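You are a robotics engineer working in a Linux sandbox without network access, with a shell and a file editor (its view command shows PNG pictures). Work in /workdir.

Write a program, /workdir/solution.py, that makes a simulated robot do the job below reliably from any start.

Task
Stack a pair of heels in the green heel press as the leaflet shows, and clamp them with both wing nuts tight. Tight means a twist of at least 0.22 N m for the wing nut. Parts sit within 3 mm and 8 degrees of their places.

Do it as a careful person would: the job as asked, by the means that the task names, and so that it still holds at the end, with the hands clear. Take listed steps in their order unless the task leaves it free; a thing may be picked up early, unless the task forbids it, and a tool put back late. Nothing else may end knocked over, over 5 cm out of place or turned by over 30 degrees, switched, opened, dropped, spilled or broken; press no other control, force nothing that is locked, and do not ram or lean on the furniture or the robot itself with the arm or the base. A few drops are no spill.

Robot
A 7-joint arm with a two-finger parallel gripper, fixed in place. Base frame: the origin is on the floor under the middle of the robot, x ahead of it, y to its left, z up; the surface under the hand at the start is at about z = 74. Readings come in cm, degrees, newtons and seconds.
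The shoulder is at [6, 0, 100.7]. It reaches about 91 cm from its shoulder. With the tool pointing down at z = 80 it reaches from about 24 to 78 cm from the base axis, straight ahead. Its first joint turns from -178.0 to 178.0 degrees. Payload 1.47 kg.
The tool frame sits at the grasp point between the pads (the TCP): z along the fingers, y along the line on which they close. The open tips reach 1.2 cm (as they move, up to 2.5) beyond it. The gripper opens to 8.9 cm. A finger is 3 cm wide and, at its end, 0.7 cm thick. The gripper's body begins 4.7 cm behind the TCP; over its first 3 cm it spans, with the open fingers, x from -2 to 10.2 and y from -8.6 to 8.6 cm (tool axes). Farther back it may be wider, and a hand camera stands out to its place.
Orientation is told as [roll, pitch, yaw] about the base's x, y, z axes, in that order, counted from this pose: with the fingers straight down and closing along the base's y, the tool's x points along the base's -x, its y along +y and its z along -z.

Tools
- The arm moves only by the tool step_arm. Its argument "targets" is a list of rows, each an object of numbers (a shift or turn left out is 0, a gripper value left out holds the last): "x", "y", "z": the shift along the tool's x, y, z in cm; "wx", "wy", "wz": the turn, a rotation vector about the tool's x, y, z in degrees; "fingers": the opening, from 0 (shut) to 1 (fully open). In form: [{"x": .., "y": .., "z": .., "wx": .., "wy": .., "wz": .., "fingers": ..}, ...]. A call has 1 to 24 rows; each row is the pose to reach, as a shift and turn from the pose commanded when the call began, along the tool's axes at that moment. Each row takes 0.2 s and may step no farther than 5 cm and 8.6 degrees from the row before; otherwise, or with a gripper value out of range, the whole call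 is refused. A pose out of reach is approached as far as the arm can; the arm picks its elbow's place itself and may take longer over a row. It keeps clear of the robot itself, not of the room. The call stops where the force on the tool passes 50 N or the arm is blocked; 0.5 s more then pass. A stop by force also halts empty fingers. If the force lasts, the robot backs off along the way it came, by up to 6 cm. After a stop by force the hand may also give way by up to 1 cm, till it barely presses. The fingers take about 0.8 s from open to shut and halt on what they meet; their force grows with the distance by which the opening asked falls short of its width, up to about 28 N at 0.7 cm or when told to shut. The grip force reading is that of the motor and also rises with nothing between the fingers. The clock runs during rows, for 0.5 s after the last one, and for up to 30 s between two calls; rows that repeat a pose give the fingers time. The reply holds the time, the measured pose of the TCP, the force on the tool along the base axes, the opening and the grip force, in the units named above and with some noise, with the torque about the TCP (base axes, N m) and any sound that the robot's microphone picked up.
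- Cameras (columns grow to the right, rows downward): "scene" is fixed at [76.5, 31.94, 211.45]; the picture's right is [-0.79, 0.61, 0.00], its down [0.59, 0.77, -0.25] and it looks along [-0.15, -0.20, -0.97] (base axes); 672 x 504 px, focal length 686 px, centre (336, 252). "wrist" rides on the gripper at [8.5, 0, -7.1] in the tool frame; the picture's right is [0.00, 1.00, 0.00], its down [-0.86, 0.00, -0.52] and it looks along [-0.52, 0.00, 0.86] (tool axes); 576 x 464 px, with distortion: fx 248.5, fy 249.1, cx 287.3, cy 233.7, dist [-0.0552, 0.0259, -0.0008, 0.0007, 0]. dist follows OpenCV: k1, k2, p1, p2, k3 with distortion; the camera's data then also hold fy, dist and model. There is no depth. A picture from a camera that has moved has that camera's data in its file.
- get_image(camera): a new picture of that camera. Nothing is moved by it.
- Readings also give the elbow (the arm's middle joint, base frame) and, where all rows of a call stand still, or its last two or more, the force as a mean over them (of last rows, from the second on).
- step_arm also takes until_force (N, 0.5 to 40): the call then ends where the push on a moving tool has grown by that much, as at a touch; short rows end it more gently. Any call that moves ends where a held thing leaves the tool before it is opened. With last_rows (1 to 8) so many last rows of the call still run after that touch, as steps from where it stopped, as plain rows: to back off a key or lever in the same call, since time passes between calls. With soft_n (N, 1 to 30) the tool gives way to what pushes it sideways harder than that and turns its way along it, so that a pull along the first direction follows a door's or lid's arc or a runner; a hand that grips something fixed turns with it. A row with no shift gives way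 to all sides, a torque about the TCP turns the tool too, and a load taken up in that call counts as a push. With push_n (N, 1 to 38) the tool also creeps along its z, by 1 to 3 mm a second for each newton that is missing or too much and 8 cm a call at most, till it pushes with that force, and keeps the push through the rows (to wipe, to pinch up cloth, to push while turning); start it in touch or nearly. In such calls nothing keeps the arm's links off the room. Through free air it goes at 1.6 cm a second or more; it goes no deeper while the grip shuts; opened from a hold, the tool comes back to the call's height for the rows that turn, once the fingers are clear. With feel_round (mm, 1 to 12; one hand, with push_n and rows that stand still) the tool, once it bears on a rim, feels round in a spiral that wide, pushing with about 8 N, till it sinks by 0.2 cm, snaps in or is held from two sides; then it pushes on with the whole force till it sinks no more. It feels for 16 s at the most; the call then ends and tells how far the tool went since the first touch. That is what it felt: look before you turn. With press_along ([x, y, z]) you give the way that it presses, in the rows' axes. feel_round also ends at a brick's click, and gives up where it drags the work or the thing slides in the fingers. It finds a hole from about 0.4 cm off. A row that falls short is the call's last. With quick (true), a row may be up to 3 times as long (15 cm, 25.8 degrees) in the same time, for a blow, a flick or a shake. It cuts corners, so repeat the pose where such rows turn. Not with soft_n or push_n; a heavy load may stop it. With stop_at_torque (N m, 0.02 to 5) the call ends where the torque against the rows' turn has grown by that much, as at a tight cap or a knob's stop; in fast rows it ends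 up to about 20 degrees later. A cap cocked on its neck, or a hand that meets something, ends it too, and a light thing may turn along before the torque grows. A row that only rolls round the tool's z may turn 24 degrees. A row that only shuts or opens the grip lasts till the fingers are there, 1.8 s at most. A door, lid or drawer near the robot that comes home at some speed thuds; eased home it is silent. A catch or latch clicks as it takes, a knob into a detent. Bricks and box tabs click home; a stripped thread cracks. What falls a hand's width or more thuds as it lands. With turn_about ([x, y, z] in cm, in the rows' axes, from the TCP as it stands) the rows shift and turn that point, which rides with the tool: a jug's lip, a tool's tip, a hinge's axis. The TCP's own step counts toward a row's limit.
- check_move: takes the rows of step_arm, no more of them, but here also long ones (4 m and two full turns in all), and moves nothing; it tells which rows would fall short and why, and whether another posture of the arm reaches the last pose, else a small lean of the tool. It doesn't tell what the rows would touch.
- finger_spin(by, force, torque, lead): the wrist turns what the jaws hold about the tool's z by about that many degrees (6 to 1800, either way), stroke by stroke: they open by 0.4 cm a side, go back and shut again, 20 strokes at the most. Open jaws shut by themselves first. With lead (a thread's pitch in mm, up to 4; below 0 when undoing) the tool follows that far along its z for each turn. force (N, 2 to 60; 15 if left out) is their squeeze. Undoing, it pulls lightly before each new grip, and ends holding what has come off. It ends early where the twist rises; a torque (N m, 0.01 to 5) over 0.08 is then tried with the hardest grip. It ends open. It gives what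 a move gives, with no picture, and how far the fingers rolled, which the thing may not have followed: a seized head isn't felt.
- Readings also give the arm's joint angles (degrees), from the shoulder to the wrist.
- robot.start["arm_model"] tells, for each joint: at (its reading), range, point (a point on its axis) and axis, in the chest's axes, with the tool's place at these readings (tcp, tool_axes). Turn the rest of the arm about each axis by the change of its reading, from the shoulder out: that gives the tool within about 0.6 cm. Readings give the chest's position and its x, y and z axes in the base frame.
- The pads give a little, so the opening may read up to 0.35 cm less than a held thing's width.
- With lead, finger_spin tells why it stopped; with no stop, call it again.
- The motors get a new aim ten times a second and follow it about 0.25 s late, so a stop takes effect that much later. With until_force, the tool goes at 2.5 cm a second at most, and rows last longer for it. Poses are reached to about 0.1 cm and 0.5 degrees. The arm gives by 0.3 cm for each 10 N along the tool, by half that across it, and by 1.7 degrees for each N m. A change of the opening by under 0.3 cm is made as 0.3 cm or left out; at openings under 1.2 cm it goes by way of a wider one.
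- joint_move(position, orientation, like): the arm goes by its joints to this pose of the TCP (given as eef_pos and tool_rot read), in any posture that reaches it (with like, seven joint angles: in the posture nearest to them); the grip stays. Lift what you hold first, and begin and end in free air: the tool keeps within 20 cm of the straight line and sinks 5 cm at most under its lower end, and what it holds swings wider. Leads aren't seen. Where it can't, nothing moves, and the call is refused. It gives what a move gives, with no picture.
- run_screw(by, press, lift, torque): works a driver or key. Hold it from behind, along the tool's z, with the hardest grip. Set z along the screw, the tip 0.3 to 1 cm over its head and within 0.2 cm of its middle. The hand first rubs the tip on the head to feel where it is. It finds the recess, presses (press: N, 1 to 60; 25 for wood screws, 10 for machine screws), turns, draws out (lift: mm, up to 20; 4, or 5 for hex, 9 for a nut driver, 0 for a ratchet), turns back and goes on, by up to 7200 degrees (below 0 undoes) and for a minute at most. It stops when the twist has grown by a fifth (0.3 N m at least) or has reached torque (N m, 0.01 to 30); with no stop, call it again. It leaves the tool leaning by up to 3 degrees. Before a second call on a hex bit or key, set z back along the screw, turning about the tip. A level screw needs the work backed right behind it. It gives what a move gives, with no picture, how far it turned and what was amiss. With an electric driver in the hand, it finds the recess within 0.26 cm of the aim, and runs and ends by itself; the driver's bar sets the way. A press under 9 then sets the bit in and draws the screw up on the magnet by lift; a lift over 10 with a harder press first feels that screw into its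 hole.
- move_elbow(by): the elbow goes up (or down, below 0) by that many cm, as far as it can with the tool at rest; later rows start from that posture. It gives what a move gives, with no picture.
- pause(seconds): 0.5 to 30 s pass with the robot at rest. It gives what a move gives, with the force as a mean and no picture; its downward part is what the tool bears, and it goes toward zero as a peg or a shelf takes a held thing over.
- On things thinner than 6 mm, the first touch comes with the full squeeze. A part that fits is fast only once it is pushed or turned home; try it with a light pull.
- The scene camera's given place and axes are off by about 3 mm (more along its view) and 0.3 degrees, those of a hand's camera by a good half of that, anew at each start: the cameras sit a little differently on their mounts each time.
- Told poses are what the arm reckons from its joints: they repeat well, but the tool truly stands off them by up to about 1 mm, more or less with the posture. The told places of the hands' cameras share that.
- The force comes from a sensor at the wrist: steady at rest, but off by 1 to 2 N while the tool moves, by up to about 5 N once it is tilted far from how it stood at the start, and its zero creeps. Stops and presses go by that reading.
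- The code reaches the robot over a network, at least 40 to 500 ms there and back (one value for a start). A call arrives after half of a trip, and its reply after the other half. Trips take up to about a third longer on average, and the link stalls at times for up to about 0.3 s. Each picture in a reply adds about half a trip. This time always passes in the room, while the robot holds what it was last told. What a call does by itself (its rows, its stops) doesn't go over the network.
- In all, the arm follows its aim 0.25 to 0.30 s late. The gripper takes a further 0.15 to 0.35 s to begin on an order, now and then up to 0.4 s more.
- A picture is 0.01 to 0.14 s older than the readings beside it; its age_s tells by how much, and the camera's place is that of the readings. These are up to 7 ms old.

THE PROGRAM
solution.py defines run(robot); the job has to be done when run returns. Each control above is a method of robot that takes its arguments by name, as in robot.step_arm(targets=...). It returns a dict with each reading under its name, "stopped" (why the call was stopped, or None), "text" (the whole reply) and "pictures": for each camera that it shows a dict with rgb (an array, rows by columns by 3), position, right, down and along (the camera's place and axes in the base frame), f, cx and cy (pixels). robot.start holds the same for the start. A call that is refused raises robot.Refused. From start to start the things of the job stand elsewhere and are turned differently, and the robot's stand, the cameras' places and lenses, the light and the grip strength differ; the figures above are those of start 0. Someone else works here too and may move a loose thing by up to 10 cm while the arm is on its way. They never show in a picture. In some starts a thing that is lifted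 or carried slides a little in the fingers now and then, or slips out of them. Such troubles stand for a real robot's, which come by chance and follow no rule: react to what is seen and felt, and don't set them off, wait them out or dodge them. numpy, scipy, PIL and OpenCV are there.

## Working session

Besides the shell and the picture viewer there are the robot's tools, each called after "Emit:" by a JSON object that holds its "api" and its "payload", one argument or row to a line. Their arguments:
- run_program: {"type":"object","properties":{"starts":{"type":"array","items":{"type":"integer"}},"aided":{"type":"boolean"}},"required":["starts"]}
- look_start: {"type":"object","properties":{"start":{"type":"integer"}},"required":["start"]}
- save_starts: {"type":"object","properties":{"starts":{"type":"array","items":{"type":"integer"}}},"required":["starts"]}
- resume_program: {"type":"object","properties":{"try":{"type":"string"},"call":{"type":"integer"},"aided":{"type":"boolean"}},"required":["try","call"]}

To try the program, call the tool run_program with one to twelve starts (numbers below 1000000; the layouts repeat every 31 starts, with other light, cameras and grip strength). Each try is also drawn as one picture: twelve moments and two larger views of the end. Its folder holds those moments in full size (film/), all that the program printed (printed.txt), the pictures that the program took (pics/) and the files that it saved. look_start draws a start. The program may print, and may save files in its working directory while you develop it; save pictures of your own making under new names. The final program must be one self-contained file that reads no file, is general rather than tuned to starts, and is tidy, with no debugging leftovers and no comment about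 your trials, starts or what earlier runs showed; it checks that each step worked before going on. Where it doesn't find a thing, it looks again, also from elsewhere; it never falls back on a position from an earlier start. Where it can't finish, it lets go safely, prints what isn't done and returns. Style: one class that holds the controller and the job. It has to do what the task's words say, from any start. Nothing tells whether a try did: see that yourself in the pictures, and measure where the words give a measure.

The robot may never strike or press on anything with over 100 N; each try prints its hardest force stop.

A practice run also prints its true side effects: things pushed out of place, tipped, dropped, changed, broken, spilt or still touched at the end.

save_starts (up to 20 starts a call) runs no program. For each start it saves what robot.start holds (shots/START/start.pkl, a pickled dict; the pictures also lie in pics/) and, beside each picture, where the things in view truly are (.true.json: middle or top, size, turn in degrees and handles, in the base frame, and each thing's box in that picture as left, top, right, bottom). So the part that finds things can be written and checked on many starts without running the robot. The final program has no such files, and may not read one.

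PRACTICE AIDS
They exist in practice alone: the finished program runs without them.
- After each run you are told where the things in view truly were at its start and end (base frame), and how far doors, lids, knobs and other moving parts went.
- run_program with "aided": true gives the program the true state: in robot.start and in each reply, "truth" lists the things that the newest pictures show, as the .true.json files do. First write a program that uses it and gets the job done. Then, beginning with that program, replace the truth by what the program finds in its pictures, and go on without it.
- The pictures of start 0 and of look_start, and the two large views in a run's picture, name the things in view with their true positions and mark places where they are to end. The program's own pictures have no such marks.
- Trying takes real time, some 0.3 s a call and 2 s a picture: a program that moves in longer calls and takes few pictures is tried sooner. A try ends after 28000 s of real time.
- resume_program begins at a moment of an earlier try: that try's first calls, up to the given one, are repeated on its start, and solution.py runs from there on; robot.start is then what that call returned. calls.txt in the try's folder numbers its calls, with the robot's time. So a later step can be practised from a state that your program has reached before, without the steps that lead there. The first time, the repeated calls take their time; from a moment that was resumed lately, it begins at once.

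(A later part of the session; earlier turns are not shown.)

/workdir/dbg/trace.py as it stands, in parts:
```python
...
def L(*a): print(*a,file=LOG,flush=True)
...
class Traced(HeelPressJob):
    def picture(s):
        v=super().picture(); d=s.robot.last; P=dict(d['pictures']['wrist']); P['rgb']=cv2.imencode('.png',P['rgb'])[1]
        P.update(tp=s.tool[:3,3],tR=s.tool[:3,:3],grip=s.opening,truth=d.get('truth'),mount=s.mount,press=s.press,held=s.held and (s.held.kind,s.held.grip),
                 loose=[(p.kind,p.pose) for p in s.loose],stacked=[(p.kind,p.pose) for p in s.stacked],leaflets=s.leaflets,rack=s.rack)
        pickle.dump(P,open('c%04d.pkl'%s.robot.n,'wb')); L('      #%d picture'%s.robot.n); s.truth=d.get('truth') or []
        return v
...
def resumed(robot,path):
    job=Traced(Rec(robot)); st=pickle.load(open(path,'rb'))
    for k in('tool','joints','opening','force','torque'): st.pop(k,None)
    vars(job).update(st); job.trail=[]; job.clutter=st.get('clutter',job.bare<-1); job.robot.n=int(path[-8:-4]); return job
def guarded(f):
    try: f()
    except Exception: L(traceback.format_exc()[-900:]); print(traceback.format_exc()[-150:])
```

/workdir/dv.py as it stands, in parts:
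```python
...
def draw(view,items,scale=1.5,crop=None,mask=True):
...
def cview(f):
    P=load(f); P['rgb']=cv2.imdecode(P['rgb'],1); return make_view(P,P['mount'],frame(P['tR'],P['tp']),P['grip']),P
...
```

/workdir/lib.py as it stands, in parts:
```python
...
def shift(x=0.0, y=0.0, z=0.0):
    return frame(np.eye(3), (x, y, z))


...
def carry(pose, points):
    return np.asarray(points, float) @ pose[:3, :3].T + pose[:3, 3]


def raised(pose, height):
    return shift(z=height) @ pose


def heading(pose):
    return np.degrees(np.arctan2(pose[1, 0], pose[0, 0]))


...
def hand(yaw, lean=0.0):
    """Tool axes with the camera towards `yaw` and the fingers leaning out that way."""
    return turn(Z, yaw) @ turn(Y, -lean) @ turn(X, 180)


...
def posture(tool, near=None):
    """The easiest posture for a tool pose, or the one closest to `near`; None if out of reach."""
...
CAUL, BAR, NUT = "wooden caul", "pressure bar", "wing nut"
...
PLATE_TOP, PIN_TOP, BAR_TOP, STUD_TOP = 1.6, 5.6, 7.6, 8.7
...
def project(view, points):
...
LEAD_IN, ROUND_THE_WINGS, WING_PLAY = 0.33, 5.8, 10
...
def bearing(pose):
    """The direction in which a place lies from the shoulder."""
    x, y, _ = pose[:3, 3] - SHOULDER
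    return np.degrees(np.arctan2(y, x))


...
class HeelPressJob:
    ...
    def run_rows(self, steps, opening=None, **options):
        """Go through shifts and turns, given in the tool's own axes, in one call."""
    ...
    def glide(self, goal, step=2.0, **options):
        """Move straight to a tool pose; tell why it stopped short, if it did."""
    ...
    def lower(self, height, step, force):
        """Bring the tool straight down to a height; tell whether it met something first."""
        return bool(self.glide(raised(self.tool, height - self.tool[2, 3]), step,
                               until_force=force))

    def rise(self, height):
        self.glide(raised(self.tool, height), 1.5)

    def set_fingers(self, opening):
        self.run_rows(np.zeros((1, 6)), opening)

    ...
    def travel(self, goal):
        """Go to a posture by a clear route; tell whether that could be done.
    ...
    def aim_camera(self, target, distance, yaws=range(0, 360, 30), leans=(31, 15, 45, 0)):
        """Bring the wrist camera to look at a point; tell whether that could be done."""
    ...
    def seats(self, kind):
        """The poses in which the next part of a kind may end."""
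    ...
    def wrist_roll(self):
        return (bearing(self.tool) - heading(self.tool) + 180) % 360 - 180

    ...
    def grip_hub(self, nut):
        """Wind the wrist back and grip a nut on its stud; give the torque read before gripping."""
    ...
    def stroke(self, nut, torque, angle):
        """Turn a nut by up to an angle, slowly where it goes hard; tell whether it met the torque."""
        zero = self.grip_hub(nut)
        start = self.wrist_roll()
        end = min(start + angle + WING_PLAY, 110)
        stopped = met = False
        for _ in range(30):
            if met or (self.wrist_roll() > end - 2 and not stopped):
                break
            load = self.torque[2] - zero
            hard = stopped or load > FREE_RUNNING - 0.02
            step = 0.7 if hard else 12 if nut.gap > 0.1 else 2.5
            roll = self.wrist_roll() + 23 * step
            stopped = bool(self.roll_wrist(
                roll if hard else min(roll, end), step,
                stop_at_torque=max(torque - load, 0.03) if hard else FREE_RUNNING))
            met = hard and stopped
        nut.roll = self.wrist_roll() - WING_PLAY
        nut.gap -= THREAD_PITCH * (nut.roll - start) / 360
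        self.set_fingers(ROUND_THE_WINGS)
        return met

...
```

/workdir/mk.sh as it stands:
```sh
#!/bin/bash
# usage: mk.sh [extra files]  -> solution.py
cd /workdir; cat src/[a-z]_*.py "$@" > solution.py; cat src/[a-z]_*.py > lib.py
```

```bash
cd /workdir && F='grep -vE "#[0-9]+ (join|pict|step)|^  File|^    [a-z]+[ .(]|\^\^"'; grep -E "FETCH|grasp|grip |MISHAP|left the tool|set down" runs/027_start87/log.txt | grep -v "L('" | cut -c1-175 | awk '{$1=$1};1' | head -40; echo == 67;  grep -B4 -A1 "MISHAP the oxblood lift slipped" runs/027_start67/log.txt | cut -c1-200 | awk '{$1=$1};1'; echo == 78; grep -E "FETCH|grasp|MISHAP|set down|^known|^press" runs/027_start78/log.txt | cut -c1-150 | awk '{$1=$1};1' | head -24
```

```text
FETCH dark lift at call 19 cpu 35
grasp dark lift (68.97 -43.59 73.98 y-52.1 t0.0) tool y-42 lean 12 span 6.1 open 7.6 cost 3 final True err [ 0.04 0.08 -0.02] yaw -52/-52.0 tilt 0/0
#28 step (4, {'x': 0.97, 'y': 0.02, 'z': -4.39}) t80 [69.33, -43.36, 80.97] [-0.1, 12.1, 137.9] F[0.0, 0.4, 0.0] T[-0.05, -0.01, 0.01] w3.07 stopped in row 4: the held
MISHAP the dark lift slipped out of the fingers
FETCH dark lift at call 30 cpu 41
grasp dark lift (57.75 -0.67 73.99 y83.0 t0.0) tool y-7 lean 0 span 5.8 open 7.3 cost 33 final False err [ 0.06 0.01 -0.01] yaw 83/83.0 tilt 0/0
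grip dark lift [ 0.22 -0.02 2.26] up [-0. -0.01 -1. ] x [-0. -1. 0.01] shift 0.05 final False agree 0.79 err [ 0.03 -0.01 -0.01] yaw 83/83.0 tilt 1/0
set down (50.00 -5.00 74.00 y90.0 t0.0)
FETCH dark lift at call 46 cpu 44
grasp dark lift (50.14 -4.96 73.99 y89.8 t0.0) tool y-90 lean 0 span 5.8 open 7.3 cost -10 final True err [ 0.04 0.05 -0.01] yaw 90/90.0 tilt 0/0
grip dark lift [-0.01 -0.66 2.25] up [-0.01 -0. -1. ] x [-1. 0. 0.01] shift 0.08 final True agree 0.80 err [ 0.1 0.09 -0.05] yaw 90/90.0 tilt 0/0
#58 join t136 [61.72, -26.84, 87.81] [-0.2, -0.1, -121.7] F[-1.2, -0.3, 0.0] T[0.05, -0.18, 0.02] w3.60 the held thing left the tool; the commanded pose is now the mea
MISHAP the dark lift slipped out of the fingers
FETCH dark lift at call 60 cpu 50
grasp dark lift (68.57 -43.71 73.99 y-63.4 t0.0) tool y-53 lean 12 span 6.1 open 7.6 cost 54 final True err [ 0.1 0.06 -0.01] yaw -63/-64.0 tilt 0/0
#71 step (5, {'x': 0.97, 'z': -4.39}) t165 [68.88, -43.5, 80.78] [0.1, 12.2, 127.0] F[0.2, 0.8, 0.0] T[-0.11, 0.02, 0.0] w0.36 stopped in row 5: the held thing left the
MISHAP the dark lift slipped out of the fingers
FETCH dark lift at call 73 cpu 60
grasp dark lift (68.13 -44.15 73.99 y-71.6 t0.0) tool y-28 lean 25 span 6.8 open 8.3 cost 58 final False err [ 0.1 0.04 -0.01] yaw -72/-72.0 tilt 0/0
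grip dark lift [-1.54 -0.16 2.05] up [ 0.44 0. -0.9 ] x [0.65 0.69 0.32] shift 0.13 final False agree 0.73 err [ 0.11 -0.01 -0.03] yaw -72/-71.0 tilt 1/0
set down (47.50 -25.00 74.00 y-75.0 t0.0)
FETCH dark lift at call 91 cpu 67
grasp dark lift (47.52 -24.90 74.00 y-74.9 t0.0) tool y105 lean 0 span 5.8 open 7.3 cost -10 final True err [ 0.1 -0.05 -0. ] yaw -75/-75.0 tilt 0/0
grip dark lift [-0.18 -0.49 2.25] up [-0.01 -0.01 -1. ] x [-1. -0. 0.01] shift 0.23 final True agree 0.87 err [ 0.14 -0.13 -0.02] yaw -75/-75.0 tilt 1/0
grip dark lift [-0.12 -0.52 2.25] up [-0.01 -0.01 -1. ] x [-1. 0. 0.01] shift 0.08 final True agree 0.81 err [ 0.09 -0.05 -0.03] yaw -90/-90.0 tilt 0/1
set down (47.50 -25.00 74.00 y-90.0 t0.0)
FETCH dark lift at call 117 cpu 71
grasp dark lift (47.58 -24.94 73.99 y-90.3 t0.0) tool y90 lean 0 span 5.8 open 7.3 cost -10 final True err [ 0.08 -0.04 -0.01] yaw -90/-90.0 tilt 0/0
grip dark lift [-0.12 -0.5 2.29] up [-0.01 -0. -1. ] x [-1. -0. 0.01] shift 0.18 final True agree 0.83 err [ 0.12 -0.11 -0.03] yaw -90/-90.0 tilt 1/0
grip dark lift [-0.13 -0.52 2.35] up [ 0. -0. -1.] x [-1. -0.01 -0. ] shift 0.12 final True agree 0.77 err [ 0.13 -0.15 -0.12] yaw -91/-90.0 tilt 1/1
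set down (47.50 -25.00 74.00 y-90.0 t0.0)
FETCH dark lift at call 142 cpu 75
grasp dark lift (47.47 -24.91 74.00 y-89.4 t0.0) tool y91 lean 0 span 5.8 open 7.3 cost -10 final True err [ 0.07 -0. -0. ] yaw -89/-90.0 tilt 0/0
grip dark lift [-0.15 -0.52 2.28] up [-0.01 -0. -1. ] x [-1. -0.01 0.01] shift 0.21 final True agree 0.85 err [ 0.06 -0.11 0. ] yaw -90/-89.0 tilt 1/0
grip dark lift [-0.63 -0.56 2.26] up [ 0.04 -0.01 -1. ] x [-1. -0. -0.04] shift 0.52 final True agree 0.85 err [ 0.05 -0.02 0.02] yaw -89/-90.0 tilt 3/4
grip dark lift [-0.65 -0.55 2.29] up [ 0.04 -0.01 -1. ] x [-1. 0. -0.04] shift 0.05 final True agree 0.80 err [ 0.02 0.01 -0.01] yaw -90/-90.0 tilt 0/1
set down (47.50 -25.00 74.00 y-90.0 t0.0)
FETCH dark lift at call 167 cpu 79
grasp dark lift (47.48 -24.98 73.99 y-90.6 t0.0) tool y89 lean 0 span 5.8 open 7.3 cost -10 final True err [ 0.08 0.01 -0.01] yaw -91/-90.0 tilt 0/0
grip dark lift [-0.13 -0.51 2.28] up [-0.01 -0. -1. ] x [-1. 0. 0.01] shift 0.18 final True agree 0.82 err [ 0.05 -0.11 -0.05] yaw -91/-91.0 tilt 1/0
== 67
grip oxblood lift [-0.08 -0.22 2.23] up [-0.05 -0.01 -1. ] x [-1. 0.01 0.05] shift 0.30 final True agree 0.84 err [-0.09 0.03 0.14] yaw 76/75.0 tilt 3/1
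#115 join t211 [56.07, 8.44, 87.92] [-0.4, -2.7, 179.6] F[0.0, 0.1, -0.5] T[-0.03, -0.01, 0.01] w5.18 q [ 7 15 2 113 0 55 10] dq 2
#116 join t212 [56.12, 8.46, 83.92] [-0.4, -2.7, 179.6] F[-0.1, -0.1, 0.1] T[0.01, -0.01, 0.0] w5.18 q [ 7 18 2 115 0 49 10] dq 1
#117 step (2, {'x': 0.07, 'y': 0.04, 'z': 1.16, 'wx': 0.07, 'wy': -0.15, 'wz': -0.12}) t212 [56.11, 8.43, 83.64] [-0.4, -2.7, 179.6] F[-0.1, -0.1, 0.3] T[0.01, -0.01, 0.0] w2.43 stopped in row
MISHAP the oxblood lift slipped out of the fingers
#118 step (5, {'x': -0.24, 'y': -0.03, 'z': -4.99}) t214 [56.09, 8.43, 88.63] [-0.4, -2.7, 179.6] F[0.0, -0.1, 0.0] T[0.01, 0.0, 0.0] w0.00
== 78
press (57.02 3.59 73.91 y180.0 t0.0) mount [-0. 0.08 -0.42 -0.02 0.03 0.01] leaflets ['(56.66 -15.17 74.33 y179.9 t0.0)', '(111.60 -15.36 74.00 y
known ['wood', 'pres', 'dark', 'dark', 'pale', 'pale', 'oxbl', 'oxbl', 'tan ', 'rubb', 'wing', 'wing', 'tan '] rack (57.09 -8.88 74.00 y0.0 t0.0)
grasp wooden caul (62.33 23.04 74.55 y19.2 t2.8) tool y19 lean 3 span 3.6 open 5.1 cost 20 final True err [ 0.06 0.05 -0.05] yaw 19/19.0 tilt 3/3
set down (52.50 35.00 74.00 y15.0 t0.0)
FETCH dark lift at call 37 cpu 39
grasp dark lift (75.03 -8.17 73.99 y134.2 t0.0) tool y-46 lean 0 span 5.8 open 7.3 cost -9 final True err [-0. 0.11 -0.01] yaw 134/135.0 tilt 0/0
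FETCH dark lift at call 57 cpu 42
MISHAP the dark lift was not made out well enough
FETCH dark lift at call 74 cpu 61
grasp dark lift (37.77 -4.67 73.86 y-85.0 t1.9) tool y105 lean 13 span 6.1 open 7.6 cost 30 final True err [-0.02 0.08 -0.16] yaw -85/-84.0 tilt 2/
FETCH pale lift at call 107 cpu 73
grasp pale lift (46.22 23.50 73.98 y93.2 t0.0) tool y-87 lean 0 span 5.5 open 7.0 cost -10 final True err [-0.03 0.07 -0.02] yaw 93/93.0 tilt 0/0
FETCH pale lift at call 127 cpu 75
grasp pale lift (82.34 23.90 73.98 y-138.2 t0.0) tool y-1 lean 25 span 6.4 open 7.9 cost 49 final False err [ 0.04 0.06 -0.02] yaw -138/-139.0 tilt
set down (67.50 17.50 74.00 y-135.0 t0.0)
FETCH pale lift at call 143 cpu 80
grasp pale lift (67.52 17.47 73.97 y-134.9 t0.0) tool y45 lean 0 span 5.5 open 7.0 cost -9 final True err [ 0.03 0.05 -0.03] yaw -135/-135.0 tilt 0
FETCH oxblood lift at call 166 cpu 83
grasp oxblood lift (40.69 2.95 73.98 y-14.4 t0.0) tool y166 lean 0 span 5.2 open 6.7 cost 27 final True err [ 0.07 0.04 -0.02] yaw -14/-15.0 tilt 0
FETCH oxblood lift at call 189 cpu 88
MISHAP the oxblood lift cannot be got at
FETCH oxblood lift at call 191 cpu 100
MISHAP the oxblood lift cannot be got at
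FETCH oxblood lift at call 193 cpu 112
```

```bash
cd /workdir && for s in 65 88 79; do echo == $s; grep -E "  stroke" runs/027_start$s/log.txt | awk '{printf "%s %s %s %s; ", $2,$3,$5,substr($6,1,1)}' | cut -c450-1600; echo; grep -B3 -A8 "grasp wing nut.*span 1.6" runs/027_start$s/log.txt | grep -c .; grep -E "  feel" runs/027_start$s/log.txt | tail -2 | cut -c1-60; done
```

```text
== 65
42 0.241->0.179 F; x63 T0.42 0.179->0.120 T; x63 T0.20 0.120->0.116 T; x42 T0.20 0.054->0.033 F; x42 T0.20 0.033->0.012 F; x63 T0.20 0.116->0.114 T; x63 T0.20 0.114->0.111 T; x42 T0.20 0.012->-0.008 F; x42 T0.20 -0.008->-0.030 F; x63 T0.20 0.111->0.111 T; x63 T0.20 0.111->0.110 T; x42 T0.20 -0.030->-0.033 T; x42 T0.42 -0.033->-0.058 F; x63 T0.42 0.110->0.109 T; x63 T0.42 0.109->0.109 T; x42 T0.42 -0.058->-0.067 T; x42 T0.42 -0.067->-0.068 T; x63 T0.42 0.109->0.109 T; 

25
  feel [-0.06, 0.0, -0.1] dz -0.10 stopped in row 3: it sank
  feel [-0.15, 0.04, -0.43] dz -0.43 stopped in row 3: it sa
== 88
42 0.241->0.178 F; x47 T0.42 0.178->0.115 F; x47 T0.42 0.115->0.113 T; x47 T0.20 0.113->0.111 T; x68 T0.20 0.053->0.033 F; x68 T0.20 0.033->0.012 F; x47 T0.20 0.111->0.109 T; x47 T0.20 0.109->0.107 T; x68 T0.20 0.012->-0.009 F; x68 T0.20 -0.009->-0.031 F; x47 T0.20 0.107->0.107 T; x47 T0.20 0.107->0.107 T; x68 T0.20 -0.031->-0.046 T; x68 T0.42 -0.046->-0.064 T; x47 T0.42 0.107->0.106 T; x47 T0.42 0.106->0.106 T; x68 T0.42 -0.064->-0.067 T; 

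25
  feel [-0.28, -0.05, -0.41] dz -0.43 stopped in row 3: it s
  feel [-0.24, 0.01, -0.38] dz -0.37 stopped in row 3: it sa
== 79
42 0.241->0.179 F; x61 T0.42 0.179->0.116 F; x61 T0.42 0.116->0.054 F; x61 T0.20 0.054->0.033 F; x61 T0.20 0.054->0.033 F; x61 T0.20 0.033->0.016 T; x61 T0.20 0.033->0.027 T; x61 T0.42 0.027->0.003 F; x61 T0.42 0.016->0.003 T; x61 T0.42 0.003->0.003 T; x61 T0.42 0.003->0.002 T; x61 T0.42 0.002->0.002 T; x61 T0.42 0.003->0.003 T; 

25
  feel [-0.11, 0.07, -0.44] dz -0.42 stopped in row 3: it sa
  feel [-0.02, 0.0, -0.33] dz -0.33 stopped in row 3: it san
```

```bash
cd /workdir && grep -n "stroke" runs/027_start65/log.txt | sed -n 18,22p | cut -c1-60; awk '/0.241->0.179/{c++} c==2' runs/027_start65/log.txt | head -28 | sed -e 's/stopped in row/sr/; s/np.float64//; s/stop_at_torque/sat/' | cut -c1-170 | awk '{$1=$1};1'; echo; awk '/0.178->0.115/{c++} c>=1' runs/027_start88/log.txt | grep -B9 -A0 "0.115->0.113" | sed -e 's/stopped in row/sr/; s/np.float64//; s/stop_at_torque/sat/' | cut -c1-170 | awk '{$1=$1};1'
```

```text
684:  stroke x63 T0.42 gap 0.241->0.179 False
692:  stroke x63 T0.42 gap 0.179->0.120 True
699:  stroke x63 T0.20 gap 0.120->0.116 True
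710:  stroke x42 T0.20 gap 0.054->0.033 False
718:  stroke x42 T0.20 gap 0.033->0.012 False
stroke x63 T0.42 gap 0.241->0.179 False
#566 step (9, {'wz': -189.36}) t1212 [62.47, -1.48, 84.74] [0.0, -0.1, -101.8] F[0.1, -0.2, 0.6] T[0.04, 0.01, -0.02] w5.76
#567 step (2, {'x': -0.07, 'y': 0.06, 'wy': 0.1, 'wz': 0.13}) t1213 [62.52, -1.67, 84.77] [0.0, -0.1, -102.1] F[0.1, -0.5, 0.5] T[0.06, 0.02, -0.01] w5.76
#568 step (1, {'fingers': 0.0}) t1215 [62.49, -1.65, 84.76] [-0.1, -0.1, -102.1] F[-0.6, -0.3, 0.6] T[0.06, 0.06, -0.02] w1.68
#569 step (16, {'wz': 189.57}) {'sat': 0.09} t1220 [62.45, -1.32, 84.7] [0.0, -0.4, 98.2] F[-0.7, -0.1, 0.4] T[0.03, -0.02, -0.05] w1.60 sr 15: the torque grew by t
#570 step (23, {'wz': 16.1}) {'sat': (0.45999999999999996)} t1226 [62.48, -1.33, 84.7] [-0.1, -0.4, 83.0] F[-0.1, -0.5, 0.5] T[0.03, -0.02, 0.22] w1.63
#571 step (23, {'wz': 16.1}) {'sat': (0.18999999999999997)} t1230 [62.49, -1.35, 84.7] [-0.1, -0.3, 77.5] F[0.6, -1.1, 0.3] T[0.07, -0.08, 0.18] w1.63 sr 9: the tor
#572 step (1, {'fingers': 0.65}) t1232 [62.48, -1.34, 84.69] [-0.2, -0.3, 77.3] F[-0.2, -0.4, 0.7] T[0.06, -0.03, 0.0] w5.76
stroke x63 T0.42 gap 0.179->0.120 True
#573 step (9, {'wz': -190.21}) t1235 [62.5, -1.39, 84.68] [0.0, 0.3, -92.3] F[0.6, -0.5, 0.5] T[0.06, 0.08, 0.0] w5.76
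#574 step (2, {'x': -0.17, 'z': -0.07, 'wy': -0.3, 'wz': 0.41}) t1236 [62.5, -1.48, 84.8] [0.1, 0.2, -92.9] F[-0.1, -0.4, 0.3] T[0.04, -0.01, 0.0] w5.76
#575 step (1, {'fingers': 0.0}) t1238 [62.49, -1.47, 84.78] [0.0, 0.2, -93.0] F[-0.2, -0.3, 0.6] T[0.04, 0.01, -0.02] w1.68
#576 step (6, {'wz': 70.0}) {'sat': 0.09} t1239 [62.49, -1.47, 84.77] [0.0, 0.3, -104.5] F[0.3, -0.3, 0.4] T[0.07, -0.06, -0.14] w1.63 sr 3: the torque grew by the
#577 step (23, {'wz': 16.1}) {'sat': (0.34)} t1243 [62.49, -1.46, 84.77] [0.0, 0.3, -113.0] F[0.1, -0.4, 0.4] T[0.03, 0.05, 0.09] w1.60 sr 15: the torque grew by th
#578 step (1, {'fingers': 0.65}) t1245 [62.49, -1.46, 84.77] [0.1, 0.3, -113.1] F[0.3, -0.1, 0.4] T[0.0, 0.04, -0.01] w5.76
stroke x63 T0.20 gap 0.120->0.116 True
#579 step (3, {'z': -2.57}) t1246 [62.5, -1.46, 87.33] [0.1, 0.3, -113.1] F[-0.1, -0.4, 0.1] T[0.06, -0.02, -0.01] w5.76
#580 step (1, {'fingers': 0.65}) t1248 [62.5, -1.46, 87.34] [0.1, 0.3, -113.1] F[0.0, -0.3, 0.0] T[0.04, -0.01, -0.01] w5.76
#581 join t1249 [41.47, -1.55, 90.21] [0.2, -0.2, -102.7] F[-0.1, -0.3, 0.7] T[0.05, 0.0, -0.01] w5.76 q [ -4 -17 1 146 0 51 -80] dq 1
#582 step (12, {'y': 0.03, 'z': 5.16, 'wx': 0.2, 'wy': 0.2, 'wz': -0.07}) {'until_force': 5} t1253 [41.54, -1.62, 85.08] [0.1, 0.3, -102.7] F[0.1, 0.0, 0.5] T[0.0,
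#583 step (2, {'x': 0.02, 'y': -0.04, 'z': 0.33, 'wx': 0.1, 'wy': -0.3, 'wz': -0.07}) t1254 [41.51, -1.54, 84.81] [-0.5, -0.1, -102.7] F[-0.1, -0.1, 0.4] T[0.0, -0
#584 step (1, {'fingers': 0.0}) t1255 [41.5, -1.54, 84.81] [-0.6, -0.1, -102.7] F[0.0, 0.1, 0.4] T[0.02, 0.01, -0.02] w1.60
#585 step (12, {'wz': 28.75}) {'sat': 0.09} t1260 [41.47, -1.52, 84.81] [-0.2, -0.2, -131.1] F[0.1, -0.1, 0.6] T[0.04, 0.02, 0.03] w1.60
#586 step (12, {'wz': 28.75}) {'sat': 0.09} t1263 [41.46, -1.51, 84.79] [-0.3, -0.3, -159.8] F[-2.8, 1.0, 1.3] T[0.03, -0.08, 0.04] w1.60
#587 step (6, {'wz': 12.85}) {'sat': 0.09} t1265 [41.46, -1.5, 84.79] [-0.3, -0.4, -172.8] F[-2.6, 1.3, 1.3] T[0.06, 0.01, 0.04] w1.60
#588 step (1, {'fingers': 0.65}) t1267 [41.51, -1.57, 84.77] [-0.3, -0.3, -172.9] F[-0.1, -0.3, 0.5] T[0.03, -0.01, 0.0] w5.76
stroke x42 T0.20 gap 0.054->0.033 False
#589 step (1, {'wz': -9.99}) t1268 [41.5, -1.56, 84.77] [-0.2, -0.3, -162.8] F[-0.1, -0.4, 0.3] T[0.05, -0.01, 0.0] w5.76

stroke x47 T0.42 gap 0.178->0.115 False
#581 step (9, {'wz': -191.18}) t1140 [46.52, 3.4, 84.59] [0.0, -0.1, -96.7] F[0.1, 0.7, 0.1] T[-0.1, 0.03, 0.01] w5.81
#582 step (2, {'x': 0.22, 'y': 0.06, 'z': -0.07, 'wy': 0.1, 'wz': -0.02}) t1140 [46.64, 3.64, 84.59] [0.0, -0.1, -96.9] F[0.3, 0.6, 0.1] T[-0.08, 0.04, 0.02] w5.81
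#583 step (1, {'fingers': 0.0}) t1142 [46.55, 3.64, 84.61] [-0.1, -0.1, -96.9] F[-1.9, 0.9, 0.1] T[-0.07, 0.06, 0.01] w1.63
#584 step (16, {'wz': 187.97}) {'sat': 0.09} t1143 [46.57, 3.61, 84.6] [-0.2, -0.1, -106.9] F[-0.7, 2.0, 0.1] T[-0.12, 0.01, -0.15] w1.63 sr 3: the torque grew by t
#585 step (23, {'wz': 16.1}) {'sat': (0.59)} t1147 [46.53, 3.54, 84.6] [0.1, 0.0, -114.4] F[0.4, 0.7, 0.2] T[-0.08, 0.02, 0.26] w1.63 sr 14: the torque grew by the
#586 step (1, {'fingers': 0.65}) t1149 [46.53, 3.53, 84.6] [0.1, 0.0, -114.6] F[0.5, 1.0, 0.2] T[-0.14, 0.08, 0.03] w5.77
stroke x47 T0.42 gap 0.115->0.113 True
```

```bash
cd /workdir && cat dbg/e9.py | head -30; ls runs/027_start65/state* | tail -3; tail -3 runs/027_start65/calls.txt; grep -n "FETCH wing" runs/027_start65/log.txt; cat t9.py; cat mont.py
```

```text
def run(robot):
    job=resumed(robot,'/workdir/runs/023_start9/state0800.pkl'); job.robot.n=929
    def go():
        A,B=job.stacked[-2:]; A.roll=bearing(A.stud)+1+8; B.roll=bearing(B.stud)+114+8
        for nut,lim,n in ((A,.2,15),(B,.2,15),(A,.3,15),(B,.3,15),(A,.4,15),(B,.4,15),(A,.4,15),(B,.4,15)):
            job.grip_hub(nut); out=[]; r0=job.wrist_roll()
            for i in range(n):
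                job.run_rows([[0,0,0,0,0,3],[0,0,0,0,0,6]]+[[0,0,0,0,0,6]]*2); out.append('%.0f:%.2f'%(job.wrist_roll()-r0,job.torque[2]))
                if job.torque[2]>lim: break
            L('NUT','A' if nut is A else 'B',' '.join(out),'w',job.opening,'F',job.force)
            nut.roll=job.wrist_roll()-12; job.set_fingers(ROUND_THE_WINGS)
        job.rise(6); job.picture(); job.save()
    guarded(go)
runs/027_start65/state0389.pkl
runs/027_start65/state0416.pkl
runs/027_start65/state0444.pkl
711 1540.4 s step_arm
712 1542.2 s step_arm
713 1545.3 s step_arm
374:FETCH wing nut at call 305 cpu 84
397:FETCH wing nut at call 324 cpu 89
422:FETCH wing nut at call 345 cpu 97
448:FETCH wing nut at call 367 cpu 103
474:FETCH wing nut at call 389 cpu 110
508:FETCH wing nut at call 416 cpu 116
540:FETCH wing nut at call 444 cpu 121
import sys
from dv import *
run=sys.argv[1]; ims=[]
for n in sys.argv[2:]:
    v,P=cview(f'runs/{run}/c{int(n):04d}.pkl'); tool=frame(P['tR'],P['tp'])
    items=list(P['loose'])+list(P['stacked'])
    if P['held']: items.append((P['held'][0],tool@P['held'][1])); c=(tool@P['held'][1])[:3,3]
    else:
        near=sorted(P['loose']+P['stacked'][-1:],key=lambda it:np.linalg.norm(it[1][:3,3]-carry(tool,(0,0,6))))
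        c=near[0][1][:3,3]
    ims.append(draw(v,items,2.2,(c,90),False)); cv2.putText(ims[-1],n,(5,20),0,.6,(0,255,255),2)
while len(ims)%3: ims.append(ims[0]*0)
cv2.imwrite('v/a.png',np.vstack([np.hstack(ims[i:i+3]) for i in range(0,len(ims),3)]))
import sys,cv2,numpy as np
def mont(files,out,cols,scale=1.0,labels=None):
    ims=[cv2.imread(f) if isinstance(f,str) else f for f in files]
    ims=[cv2.resize(i,None,fx=scale,fy=scale,interpolation=cv2.INTER_AREA if scale<1 else cv2.INTER_CUBIC) for i in ims]
    h=max(i.shape[0] for i in ims);w=max(i.shape[1] for i in ims)
    rows=(len(ims)+cols-1)//cols
    M=np.zeros((rows*h,cols*w,3),np.uint8)
    for k,i in enumerate(ims):
        r,c=divmod(k,cols);M[r*h:r*h+i.shape[0],c*w:c*w+i.shape[1]]=i
        if labels: cv2.putText(M,str(labels[k]),(c*w+3,r*h+16),0,0.55,(0,255,255),2)
    cv2.imwrite(out,M)
```

```bash
cd /workdir && cat > dbg/e10.py <<'EOF'
def run(robot):
    job=resumed(robot,'/workdir/runs/027_start65/state0444.pkl'); job.robot.n=713
    def probe(x):
        p=carry(job.press,(x,0,BAR_TOP)); tool=shift(*p)@shift(z=2.49)@hand(bearing(job.press))
        tool=shift(*p)@shift(z=2.49)@hand(heading(job.press)+90)
        job.travel(posture(raised(tool,4))); job.set_fingers(0); job.glide(raised(tool,.4)); out=[]
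        for _ in range(2):
            job.run_rows(np.zeros((3,6))); f0=job.force[2]
            job.lower(tool[2,3]-.6,.05,4); job.run_rows(np.zeros((3,6))); out.append('%.3f F%.1f'%(job.tool[2,3]-tool[2,3],job.force[2]-f0)); job.rise(.3)
        job.rise(4); L('PROBE',x,out)
    def go():
        job.loose=[]; A=job.stacked[-1]; stud=job.seats(NUT)[0]
        B=SimpleNamespace(kind=NUT,stud=stud,pose=raised(stud,-.8),gap=0,roll=0); job.stacked.append(B)
        nuts=sorted((A,B),key=lambda n:-n.stud[0,3])
        for nut,yaw in zip(nuts,(68,-85)):
            nut.roll=(bearing(nut.stud)-yaw)%180-180
            for yw in (-90,):
                if job.aim_camera(carry(nut.stud,(0,0,-1.1)),16,(yw,yw+15,yw-15,yw+30,yw-30),(75,65,55)): job.picture(); L('PIC',job.robot.n)
        for x in(-6,0,6): probe(x)
        hi,lo=nuts
        def ramp_(nut,lim,n,step=6):
            job.grip_hub(nut); out=[]; r0=job.wrist_roll()
            for i in range(n):
                job.run_rows([[0,0,0,0,0,step/2],[0,0,0,0,0,step]]+[[0,0,0,0,0,step]]*2); out.append('%.0f:%.2f'%(job.wrist_roll()-r0,job.torque[2]))
                if step>0 and job.torque[2]>lim: break
            L('NUT','hi' if nut is hi else 'lo',' '.join(out),'w',job.opening,'F',job.force)
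            nut.roll=job.wrist_roll()-(10 if step>0 else -10); job.set_fingers(ROUND_THE_WINGS)
        ramp_(hi,.3,6,4)
        ramp_(lo,1,14,-8)
        ramp_(hi,.3,12,4)
        job.rise(6)
        for x in(-6,0,6): probe(x)
    guarded(go)
EOF
./mk.sh dbg/trace.py dbg/e10.py
```

```text
(no output)
```

Emit:
{"api": "resume_program", "payload": {
  "try": "027_start65",
  "call": 713,
  "aided": true
}}

```text
start 65: the program ran to its end; ended at 1773 s after 131 calls; force stops 0; side effects: none; picture: runs/028_start65/film.png
truly, at the start (base frame, cm): dark lift middle [71.4, 3.4, 74.4], turned 124.0 degrees; dark lift middle [26.8, -12.4, 74.4], turned 24.0 degrees; pale lift middle [42.7, 16.4, 74.4], turned 175.0 degrees; pale lift middle [76.4, -7.7, 74.4], turned 50.0 degrees; oxblood lift middle [30.6, 0.1, 74.4], turned -149.0 degrees; oxblood lift middle [36.2, 8.5, 74.4], turned 99.0 degrees; tan lift middle [62.7, 8.8, 74.4], turned 100.0 degrees; tan lift middle [39.1, 26.5, 74.4], turned -3.0 degrees; rubber top piece middle [78.1, 12.2, 74.4], turned -107.0 degrees; rubber top piece middle [54.3, 7.2, 74.4], turned 134.0 degrees; wooden caul middle [57.9, 19.9, 75.0], turned 132.0 degrees; pressure bar middle [52.0, -17.3, 75.6], turned 180.0 degrees; wing nut middle [65.6, -11.2, 74.8], turned -51.0 degrees; wing nut middle [40.1, -10.4, 74.8], turned 69.0 degrees; leaflet middle [52.0, -29.6, 87.3], turned 180.0 degrees; bar rest middle [52.0, -14.0, 74.6], turned 180.0 degrees
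truly, at the end (base frame, cm): dark lift middle [48.0, -2.1, 76.0], turned 180.0 degrees; dark lift middle [56.1, -2.0, 76.0], turned -180.0 degrees; pale lift middle [56.1, -1.9, 76.8], turned -180.0 degrees; pale lift middle [48.0, -1.8, 76.8], turned -180.0 degrees; oxblood lift middle [48.0, -1.7, 77.6], turned -180.0 degrees; oxblood lift middle [56.0, -1.7, 77.6], turned -180.0 degrees; tan lift middle [56.0, -1.5, 78.4], turned 180.0 degrees; tan lift middle [48.0, -1.5, 78.4], turned -180.0 degrees; rubber top piece middle [56.1, -1.4, 79.2], turned 180.0 degrees; rubber top piece middle [48.0, -1.4, 79.2], turned 179.0 degrees; wooden caul middle [52.0, -1.5, 80.2], turned 180.0 degrees; pressure bar middle [52.1, -1.5, 81.2], turned 180.0 degrees; wing nut middle [62.5, -1.5, 82.8], turned 27.0 degrees; wing nut middle [41.5, -1.5, 82.7], turned 6.0 degrees; bar rest middle [52.0, -14.0, 74.6], turned 180.0 degrees; leaflet middle [52.0, -29.6, 87.3], turned 180.0 degrees
```

```bash
cd /workdir && grep -E "PROBE|NUT|PIC|Error|MISHAP|SOUND" runs/028_start65/log.txt | cut -c1-260; python3 - <<'EOF'
from dv import *
fs=sorted(glob.glob('runs/028_start65/c*.pkl')); ims=[]
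for f in fs:
    v,P=cview(f); n=min(P['stacked'][-2:],key=lambda it:np.linalg.norm(project(v,it[1][:3,3])-v.centre))
    ims.append(draw(v,[],3.2,(n[1][:3,3]-(0,0,1),90),False))
cv2.imwrite('v/a.png',np.hstack(ims)); print(fs)
EOF
```

```text
PIC 715
PIC 717
PROBE -6 ['-0.165 F0.1', '-0.175 F0.1']
PROBE 0 ['-0.215 F0.2', '-0.235 F0.7']
PROBE 6 ['-0.285 F-0.1', '-0.265 F0.4']
NUT hi 4:0.05 8:-0.03 12:0.00 16:-0.03 20:-0.03 24:0.07 w 1.6 F [-1.6  2.2 -0.2]
NUT lo -8:-0.05 -17:0.05 -24:-0.17 -32:-0.15 -40:-0.16 -48:-0.16 -56:-0.17 -64:-0.17 -72:-0.16 -80:-0.13 272:-0.13 264:-0.10 256:-0.09 248:-0.06 w 1.6 F [1.7 2.9 0.3]
NUT hi 4:-0.04 8:-0.05 12:0.03 16:0.04 20:0.03 23:0.05 28:0.05 32:0.05 36:0.04 40:0.05 43:0.06 47:0.06 w 1.6 F [-3.5  1.7 -0.1]
PROBE -6 ['-0.175 F0.4', '-0.145 F0.1']
PROBE 0 ['-0.195 F0.0', '-0.235 F0.5']
PROBE 6 ['-0.265 F-0.1', '-0.255 F-0.2']
['runs/028_start65/c0715.pkl', 'runs/028_start65/c0717.pkl']
```

View /workdir/v/a.png

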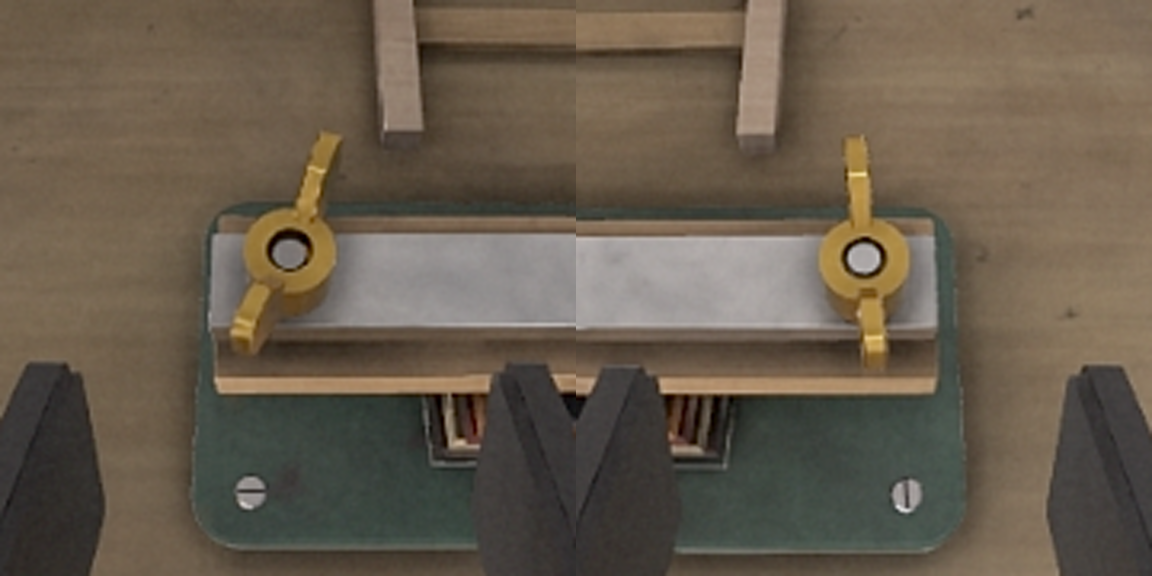

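```bash
cd /workdir && cat > dbg/e11.py <<'EOF'
import glob as _g
def run(robot):
    job=resumed(robot,sorted(_g.glob('/workdir/runs/027_start84/state*.pkl'))[-1]); job.robot.n=680
    def yaw(nut):
        d=job.robot.get_image(camera='wrist')
        T=[t for t in d['truth'] if t['name']==NUT and np.linalg.norm(np.array(t['centre'][:2])-nut.stud[:2,3])<2]
        return T[0]['yaw'] if T else 999
    def go():
        job.loose=[]; A=job.stacked[-1]; stud=job.seats(NUT)[0]
        B=SimpleNamespace(kind=NUT,stud=stud,pose=raised(stud,-.8),gap=0,roll=0); job.stacked.append(B)
        nut,other=sorted((A,B),key=lambda n:-n.stud[0,3])
        nut.roll=(bearing(nut.stud)-134)%180; nut.roll-=180*(nut.roll>60)
        job.grip_hub(nut); r0=job.wrist_roll(); y0=yaw(nut); L('START',r0,y0)
        def ramp_(lim,n,step):
            out=[]
            for i in range(n):
                job.run_rows([[0,0,0,0,0,step]]*3); y=yaw(nut)
                out.append('%.0f/%.0f:%d'%((job.wrist_roll()-r0+180)%360-180,(y0-y+180)%360-180,round(100*job.torque[2])))
                if step>0 and job.torque[2]>lim: break
            L('RAMP',' '.join(out),'w',job.opening)
        ramp_(.6,22,2)
        ramp_(1,30,-2.5)
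        ramp_(1,8,-7)
        ramp_(1,10,7)
        ramp_(.6,35,2.5)
        job.set_fingers(ROUND_THE_WINGS); job.rise(6)
    guarded(go)
EOF
./mk.sh dbg/trace.py dbg/e11.py
```

```text
(no output)
```

Emit:
{"api": "resume_program", "payload": {
  "try": "027_start84",
  "call": 680,
  "aided": true
}}

```text
refused: call: 1 to 676 in that try
```

```bash
cd /workdir && grep -E "START|RAMP|Error|MISHAP|SOUND" runs/029_start84/log.txt | cut -c1-600
```

```text
grep: runs/029_start84/log.txt: No such file or directory
```

Emit:
{"api": "resume_program", "payload": {
  "try": "027_start84",
  "call": 676,
  "aided": true
}}

```text
start 84: the program ran to its end; ended at 1412 s after 181 calls; force stops 0; side effects: none; picture: runs/029_start84/film.png
truly, at the start (base frame, cm): dark lift middle [68.8, 31.0, 74.4], turned 137.0 degrees; dark lift middle [34.6, -5.1, 74.4], turned -178.0 degrees; pale lift middle [30.2, 22.4, 74.4], turned -72.0 degrees; pale lift middle [52.6, 19.6, 74.4], turned -62.0 degrees; oxblood lift middle [43.3, 20.3, 74.4], turned -129.0 degrees; oxblood lift middle [61.6, 19.5, 74.4], turned -110.0 degrees; tan lift middle [29.9, 2.3, 74.4], turned 9.0 degrees; tan lift middle [43.9, 31.2, 74.4], turned 156.0 degrees; rubber top piece middle [78.6, 4.5, 74.4], turned 90.0 degrees; rubber top piece middle [25.0, 12.4, 74.4], turned 175.0 degrees; wooden caul middle [67.9, 25.9, 75.4], turned -151.0 degrees; pressure bar middle [54.9, -5.7, 75.6], turned 179.0 degrees; wing nut middle [70.6, 10.2, 74.8], turned 97.0 degrees; wing nut middle [26.9, -10.2, 74.8], turned 95.0 degrees; leaflet middle [52.0, -19.6, 87.3], turned 180.0 degrees; bar rest middle [55.0, -2.4, 74.6], turned 179.0 degrees
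truly, at the end (base frame, cm): dark lift middle [56.1, 8.0, 76.0], turned -180.0 degrees; dark lift middle [47.9, 8.0, 76.0], turned 180.0 degrees; pale lift middle [48.1, 8.2, 76.8], turned -180.0 degrees; pale lift middle [56.1, 8.2, 76.8], turned -180.0 degrees; oxblood lift middle [56.1, 8.3, 77.6], turned -180.0 degrees; oxblood lift middle [48.1, 8.3, 77.6], turned -180.0 degrees; tan lift middle [48.0, 8.5, 78.4], turned -180.0 degrees; tan lift middle [56.0, 8.4, 78.4], turned 180.0 degrees; rubber top piece middle [56.0, 8.6, 79.2], turned 180.0 degrees; rubber top piece middle [48.0, 8.6, 79.2], turned -179.0 degrees; wooden caul middle [52.1, 8.5, 80.2], turned 180.0 degrees; pressure bar middle [52.0, 8.5, 81.2], turned 180.0 degrees; wing nut middle [62.5, 8.5, 82.7], turned 130.0 degrees; wing nut middle [41.5, 8.5, 82.7], turned -46.0 degrees; bar rest middle [55.0, -2.4, 74.6], turned 179.0 degrees; leaflet middle [52.0, -19.6, 87.3], turned 180.0 degrees
```

```bash
cd /workdir && grep -E "START|RAMP|Error|MISHAP|SOUND" runs/0*9_start84/log.txt | cut -c1-600; grep -h REFUSED runs/027_start*/log.txt | cut -c1-260 | head -8;  grep -c REFUSED runs/027_start*/log.txt
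```

```text
START 54.72977453924466 133.0
RAMP 2/0:6 4/0:11 6/0:4 8/0:1 10/0:1 12/0:-2 14/0:-6 16/0:-1 18/0:-5 20/0:-6 22/0:17 23/0:57 25/2:58 27/4:62 w 1.64
RAMP 26/4:0 24/4:-20 21/4:-24 18/3:-22 16/3:-17 13/3:-12 11/3:-12 8/3:-10 6/3:-12 3/3:-9 1/3:-5 -2/3:-10 -5/3:-2 -7/3:-4 -9/3:2 -12/3:3 -15/3:11 -17/3:-8 -19/2:-39 -21/0:-36 -24/-3:-37 -26/-5:-24 -29/-8:-22 -31/-11:-32 -34/-13:-16 -37/-16:-10 -39/-19:-9 -42/-21:-10 -44/-24:-10 -47/-26:-6 w 1.6
RAMP -54/-33:-18 -61/-40:-5 -68/-47:-10 -75/-55:-10 -82/-62:-7 -89/-68:-2 -96/-76:-6 -103/-83:-1 w 1.6
RAMP -96/-76:6 -89/-69:6 -82/-62:3 -75/-56:4 -68/-49:8 -61/-42:10 -54/-35:14 -47/-29:17 -40/-23:15 -33/-20:21 w 1.64
RAMP -31/-20:16 -28/-20:10 -26/-20:10 -23/-19:7 -21/-19:11 -18/-19:9 -16/-19:5 -13/-19:5 -10/-19:1 -8/-19:0 -6/-19:-2 -3/-19:-6 -0/-19:-8 2/-19:8 4/-18:19 7/-15:14 9/-13:34 12/-11:23 14/-8:26 16/-6:40 19/-4:46 21/-2:49 24/1:39 26/3:65 w 1.64
   #447 joint_move REFUSED it found no way there; nothing moved [44.6, 52.1, -1.8, 79.7, -50.1, 90.2, 138.7] [  8.71  47.21  -0.21  64.69  25.88 102.57  36.  ] [56.74 18.98 88.89]
   #246 joint_move REFUSED it found no way there; nothing moved [-4.1, 47.7, 4.9, 87.7, -13.6, 8.9, -27.4] [  6.39  45.62  -1.55 100.44 -78.09 -31.1   48.  ] [67.09 24.22 80.94]
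   #248 joint_move REFUSED it found no way there; nothing moved [-2.0, 31.8, 4.3, 63.0, -3.3, 49.4, -35.8] [  0.31  28.45   2.72  91.09 -79.93  -4.47  36.22] [ 79.38  12.76 103.67]
   #251 joint_move REFUSED it found no way there; nothing moved [8.1, 40.8, 1.9, 64.8, -5.7, 58.7, 19.4] [  6.39  45.62  -1.55 100.44 -78.09 -31.1   48.  ] [67.09 24.22 80.94]
   #254 joint_move REFUSED it found no way there; nothing moved [22.0, 33.3, -30.8, 78.1, -27.8, 21.4, 69.0] [ 35.65  45.8  -42.14  93.85 -81.74 -50.71  75.  ] [67.09 24.22 88.94]
   #166 joint_move REFUSED it found no way there; nothing moved [6.5, 69.8, -6.8, 52.2, -38.3, 16.4, 55.3] [ 18.98  51.13  25.41  94.21  79.63 -47.68 -57.  ] [66.82 22.22 80.76]
   #168 joint_move REFUSED it found no way there; nothing moved [4.3, 20.3, 1.2, 86.9, -31.8, 31.1, 42.2] [  2.93  17.69  -0.51  91.73  66.02 -21.98 -36.79] [ 76.45 -11.82 122.55]
   #172 joint_move REFUSED it found no way there; nothing moved [19.0, 45.1, 16.7, 76.4, 31.5, 8.0, -44.3] [ 18.98  51.13  25.41  94.21  79.63 -47.68 -57.  ] [66.82 22.22 80.76]
runs/027_start64/log.txt:0
runs/027_start65/log.txt:0
runs/027_start66/log.txt:1
runs/027_start67/log.txt:0
runs/027_start78/log.txt:0
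runs/027_start79/log.txt:0
runs/027_start84/log.txt:4
runs/027_start87/log.txt:0
runs/027_start88/log.txt:4
runs/027_start92/log.txt:0
```

```bash
cd /workdir && grep -E "^57[0-3] " runs/027_start65/calls.txt; cat > dbg/e12.py <<'EOF'
import glob as _g
def run(robot):
    job=resumed(robot,sorted(_g.glob('/workdir/runs/027_start65/state*.pkl'))[-1]); job.robot.n=571
    def yaw():
        d=job.robot.get_image(camera='wrist')
        T=[t for t in d['truth'] if t['name']==NUT and np.linalg.norm(np.array(t['centre'][:2])-job.tool[:2,3])<2]
        B=[t for t in d['truth'] if t['name'] in(BAR,CAUL)]
        return T[0]['yaw'] if T else 999
    def go():
        job.loose=[]; r0=job.wrist_roll(); y0=yaw(); L('START',r0,y0,job.joints)
        def ramp_(lim,n,step):
            out=[]
            for i in range(n):
                job.run_rows([[0,0,0,0,0,step]]*3); y=yaw()
                out.append('%.0f/%.0f:%d'%((job.wrist_roll()-r0+180)%360-180,(y0-y+180)%360-180,round(100*job.torque[2])))
                if step>0 and job.torque[2]>lim: break
            L('RAMP',' '.join(out),'w',job.opening,job.force)
        ramp_(.45,6,1.5)
        ramp_(1,12,-7)
        ramp_(1,10,7)
        ramp_(1.1,25,2)
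        job.set_fingers(ROUND_THE_WINGS); job.rise(6)
    guarded(go)
EOF
./mk.sh dbg/trace.py dbg/e12.py
```

```text
570 1226.0 s step_arm
571 1230.3 s step_arm
572 1232.4 s step_arm
573 1234.9 s step_arm
```

Emit:
{"api": "resume_program", "payload": {
  "try": "027_start65",
  "call": 571,
  "aided": true
}}

```text
start 65: the program ran to its end; ended at 1329 s after 109 calls; force stops 0; side effects: none; picture: runs/030_start65/film.png
truly, at the start (base frame, cm): dark lift middle [71.4, 3.4, 74.4], turned 124.0 degrees; dark lift middle [26.8, -12.4, 74.4], turned 24.0 degrees; pale lift middle [42.7, 16.4, 74.4], turned 175.0 degrees; pale lift middle [76.4, -7.7, 74.4], turned 50.0 degrees; oxblood lift middle [30.6, 0.1, 74.4], turned -149.0 degrees; oxblood lift middle [36.2, 8.5, 74.4], turned 99.0 degrees; tan lift middle [62.7, 8.8, 74.4], turned 100.0 degrees; tan lift middle [39.1, 26.5, 74.4], turned -3.0 degrees; rubber top piece middle [78.1, 12.2, 74.4], turned -107.0 degrees; rubber top piece middle [54.3, 7.2, 74.4], turned 134.0 degrees; wooden caul middle [57.9, 19.9, 75.0], turned 132.0 degrees; pressure bar middle [52.0, -17.3, 75.6], turned 180.0 degrees; wing nut middle [65.6, -11.2, 74.8], turned -51.0 degrees; wing nut middle [40.1, -10.4, 74.8], turned 69.0 degrees; leaflet middle [52.0, -29.6, 87.3], turned 180.0 degrees; bar rest middle [52.0, -14.0, 74.6], turned 180.0 degrees
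truly, at the end (base frame, cm): dark lift middle [48.0, -2.1, 76.0], turned 180.0 degrees; dark lift middle [56.1, -2.0, 76.0], turned -180.0 degrees; pale lift middle [56.1, -1.9, 76.8], turned -180.0 degrees; pale lift middle [48.1, -1.8, 76.8], turned -180.0 degrees; oxblood lift middle [48.1, -1.7, 77.6], turned -180.0 degrees; oxblood lift middle [56.0, -1.7, 77.6], turned -180.0 degrees; tan lift middle [56.0, -1.5, 78.4], turned 180.0 degrees; tan lift middle [48.0, -1.5, 78.4], turned -180.0 degrees; rubber top piece middle [56.1, -1.4, 79.2], turned 180.0 degrees; rubber top piece middle [48.0, -1.5, 79.2], turned 179.0 degrees; wooden caul middle [52.0, -1.5, 80.2], turned -180.0 degrees; pressure bar middle [52.1, -1.4, 81.2], turned 180.0 degrees; wing nut middle [62.5, -1.5, 82.8], turned 52.0 degrees; wing nut middle [41.5, -1.5, 82.7], turned -133.0 degrees; bar rest middle [52.0, -14.0, 74.6], turned 180.0 degrees; leaflet middle [52.0, -29.6, 87.3], turned 180.0 degrees
```

```bash
cd /workdir && grep -E "START|RAMP|Error|MISHAP|SOUND" runs/030_start65/log.txt | cut -c1-600
```

```text
START 101.13124623979746 98.0 [ 24.2  28.7 -29.5 103.   17.6  52.6  89.5]
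RAMP 1/0:29 3/2:34 4/3:38 5/4:36 7/6:39 8/7:42 w 1.63 [-0.4 -1.1  0.3]
RAMP 3/7:-13 -5/7:-11 -12/7:-3 -19/7:-5 -26/7:2 -33/7:-2 -39/2:-29 -46/-5:-24 -54/-13:-10 -61/-20:-5 -68/-27:-5 -75/-34:-3 w 1.6 [-4.5 -1.1  1.6]
RAMP -68/-28:4 -61/-21:4 -54/-14:8 -47/-8:14 -40/-8:13 -33/-8:8 -26/-8:6 -19/-8:1 -12/-8:-6 -5/-5:19 w 1.63 [-0.2 -0.5  0.3]
RAMP -3/-4:26 -1/-2:24 0/0:21 3/2:26 4/3:38 7/7:4 9/9:4 11/11:3 13/13:3 15/15:3 17/17:4 19/19:3 21/21:3 23/23:4 25/25:2 27/27:3 29/29:4 31/31:3 33/33:1 35/35:4 37/37:4 39/39:3 41/41:3 43/43:2 45/45:4 w 1.6 [ 1.4 -2.6 -0.5]
```

```bash
cd /workdir && grep -c REFUSED runs/027_start88/log.txt; grep -E "^58[0-2] " runs/027_start88/calls.txt; sed -i -e 's/027_start65/027_start88/' -e '/ramp_(.45,6,1.5)/d; /ramp_(1,12,-7)/d; /ramp_(1,10,7)/d' -e 's/ramp_(1.1,25,2)/ramp_(1.1,22,1.5)/' dbg/e12.py && ./mk.sh dbg/trace.py dbg/e12.py
```

```text
4
580 1143.2 s step_arm
581 1147.0 s step_arm
582 1148.7 s step_arm
```

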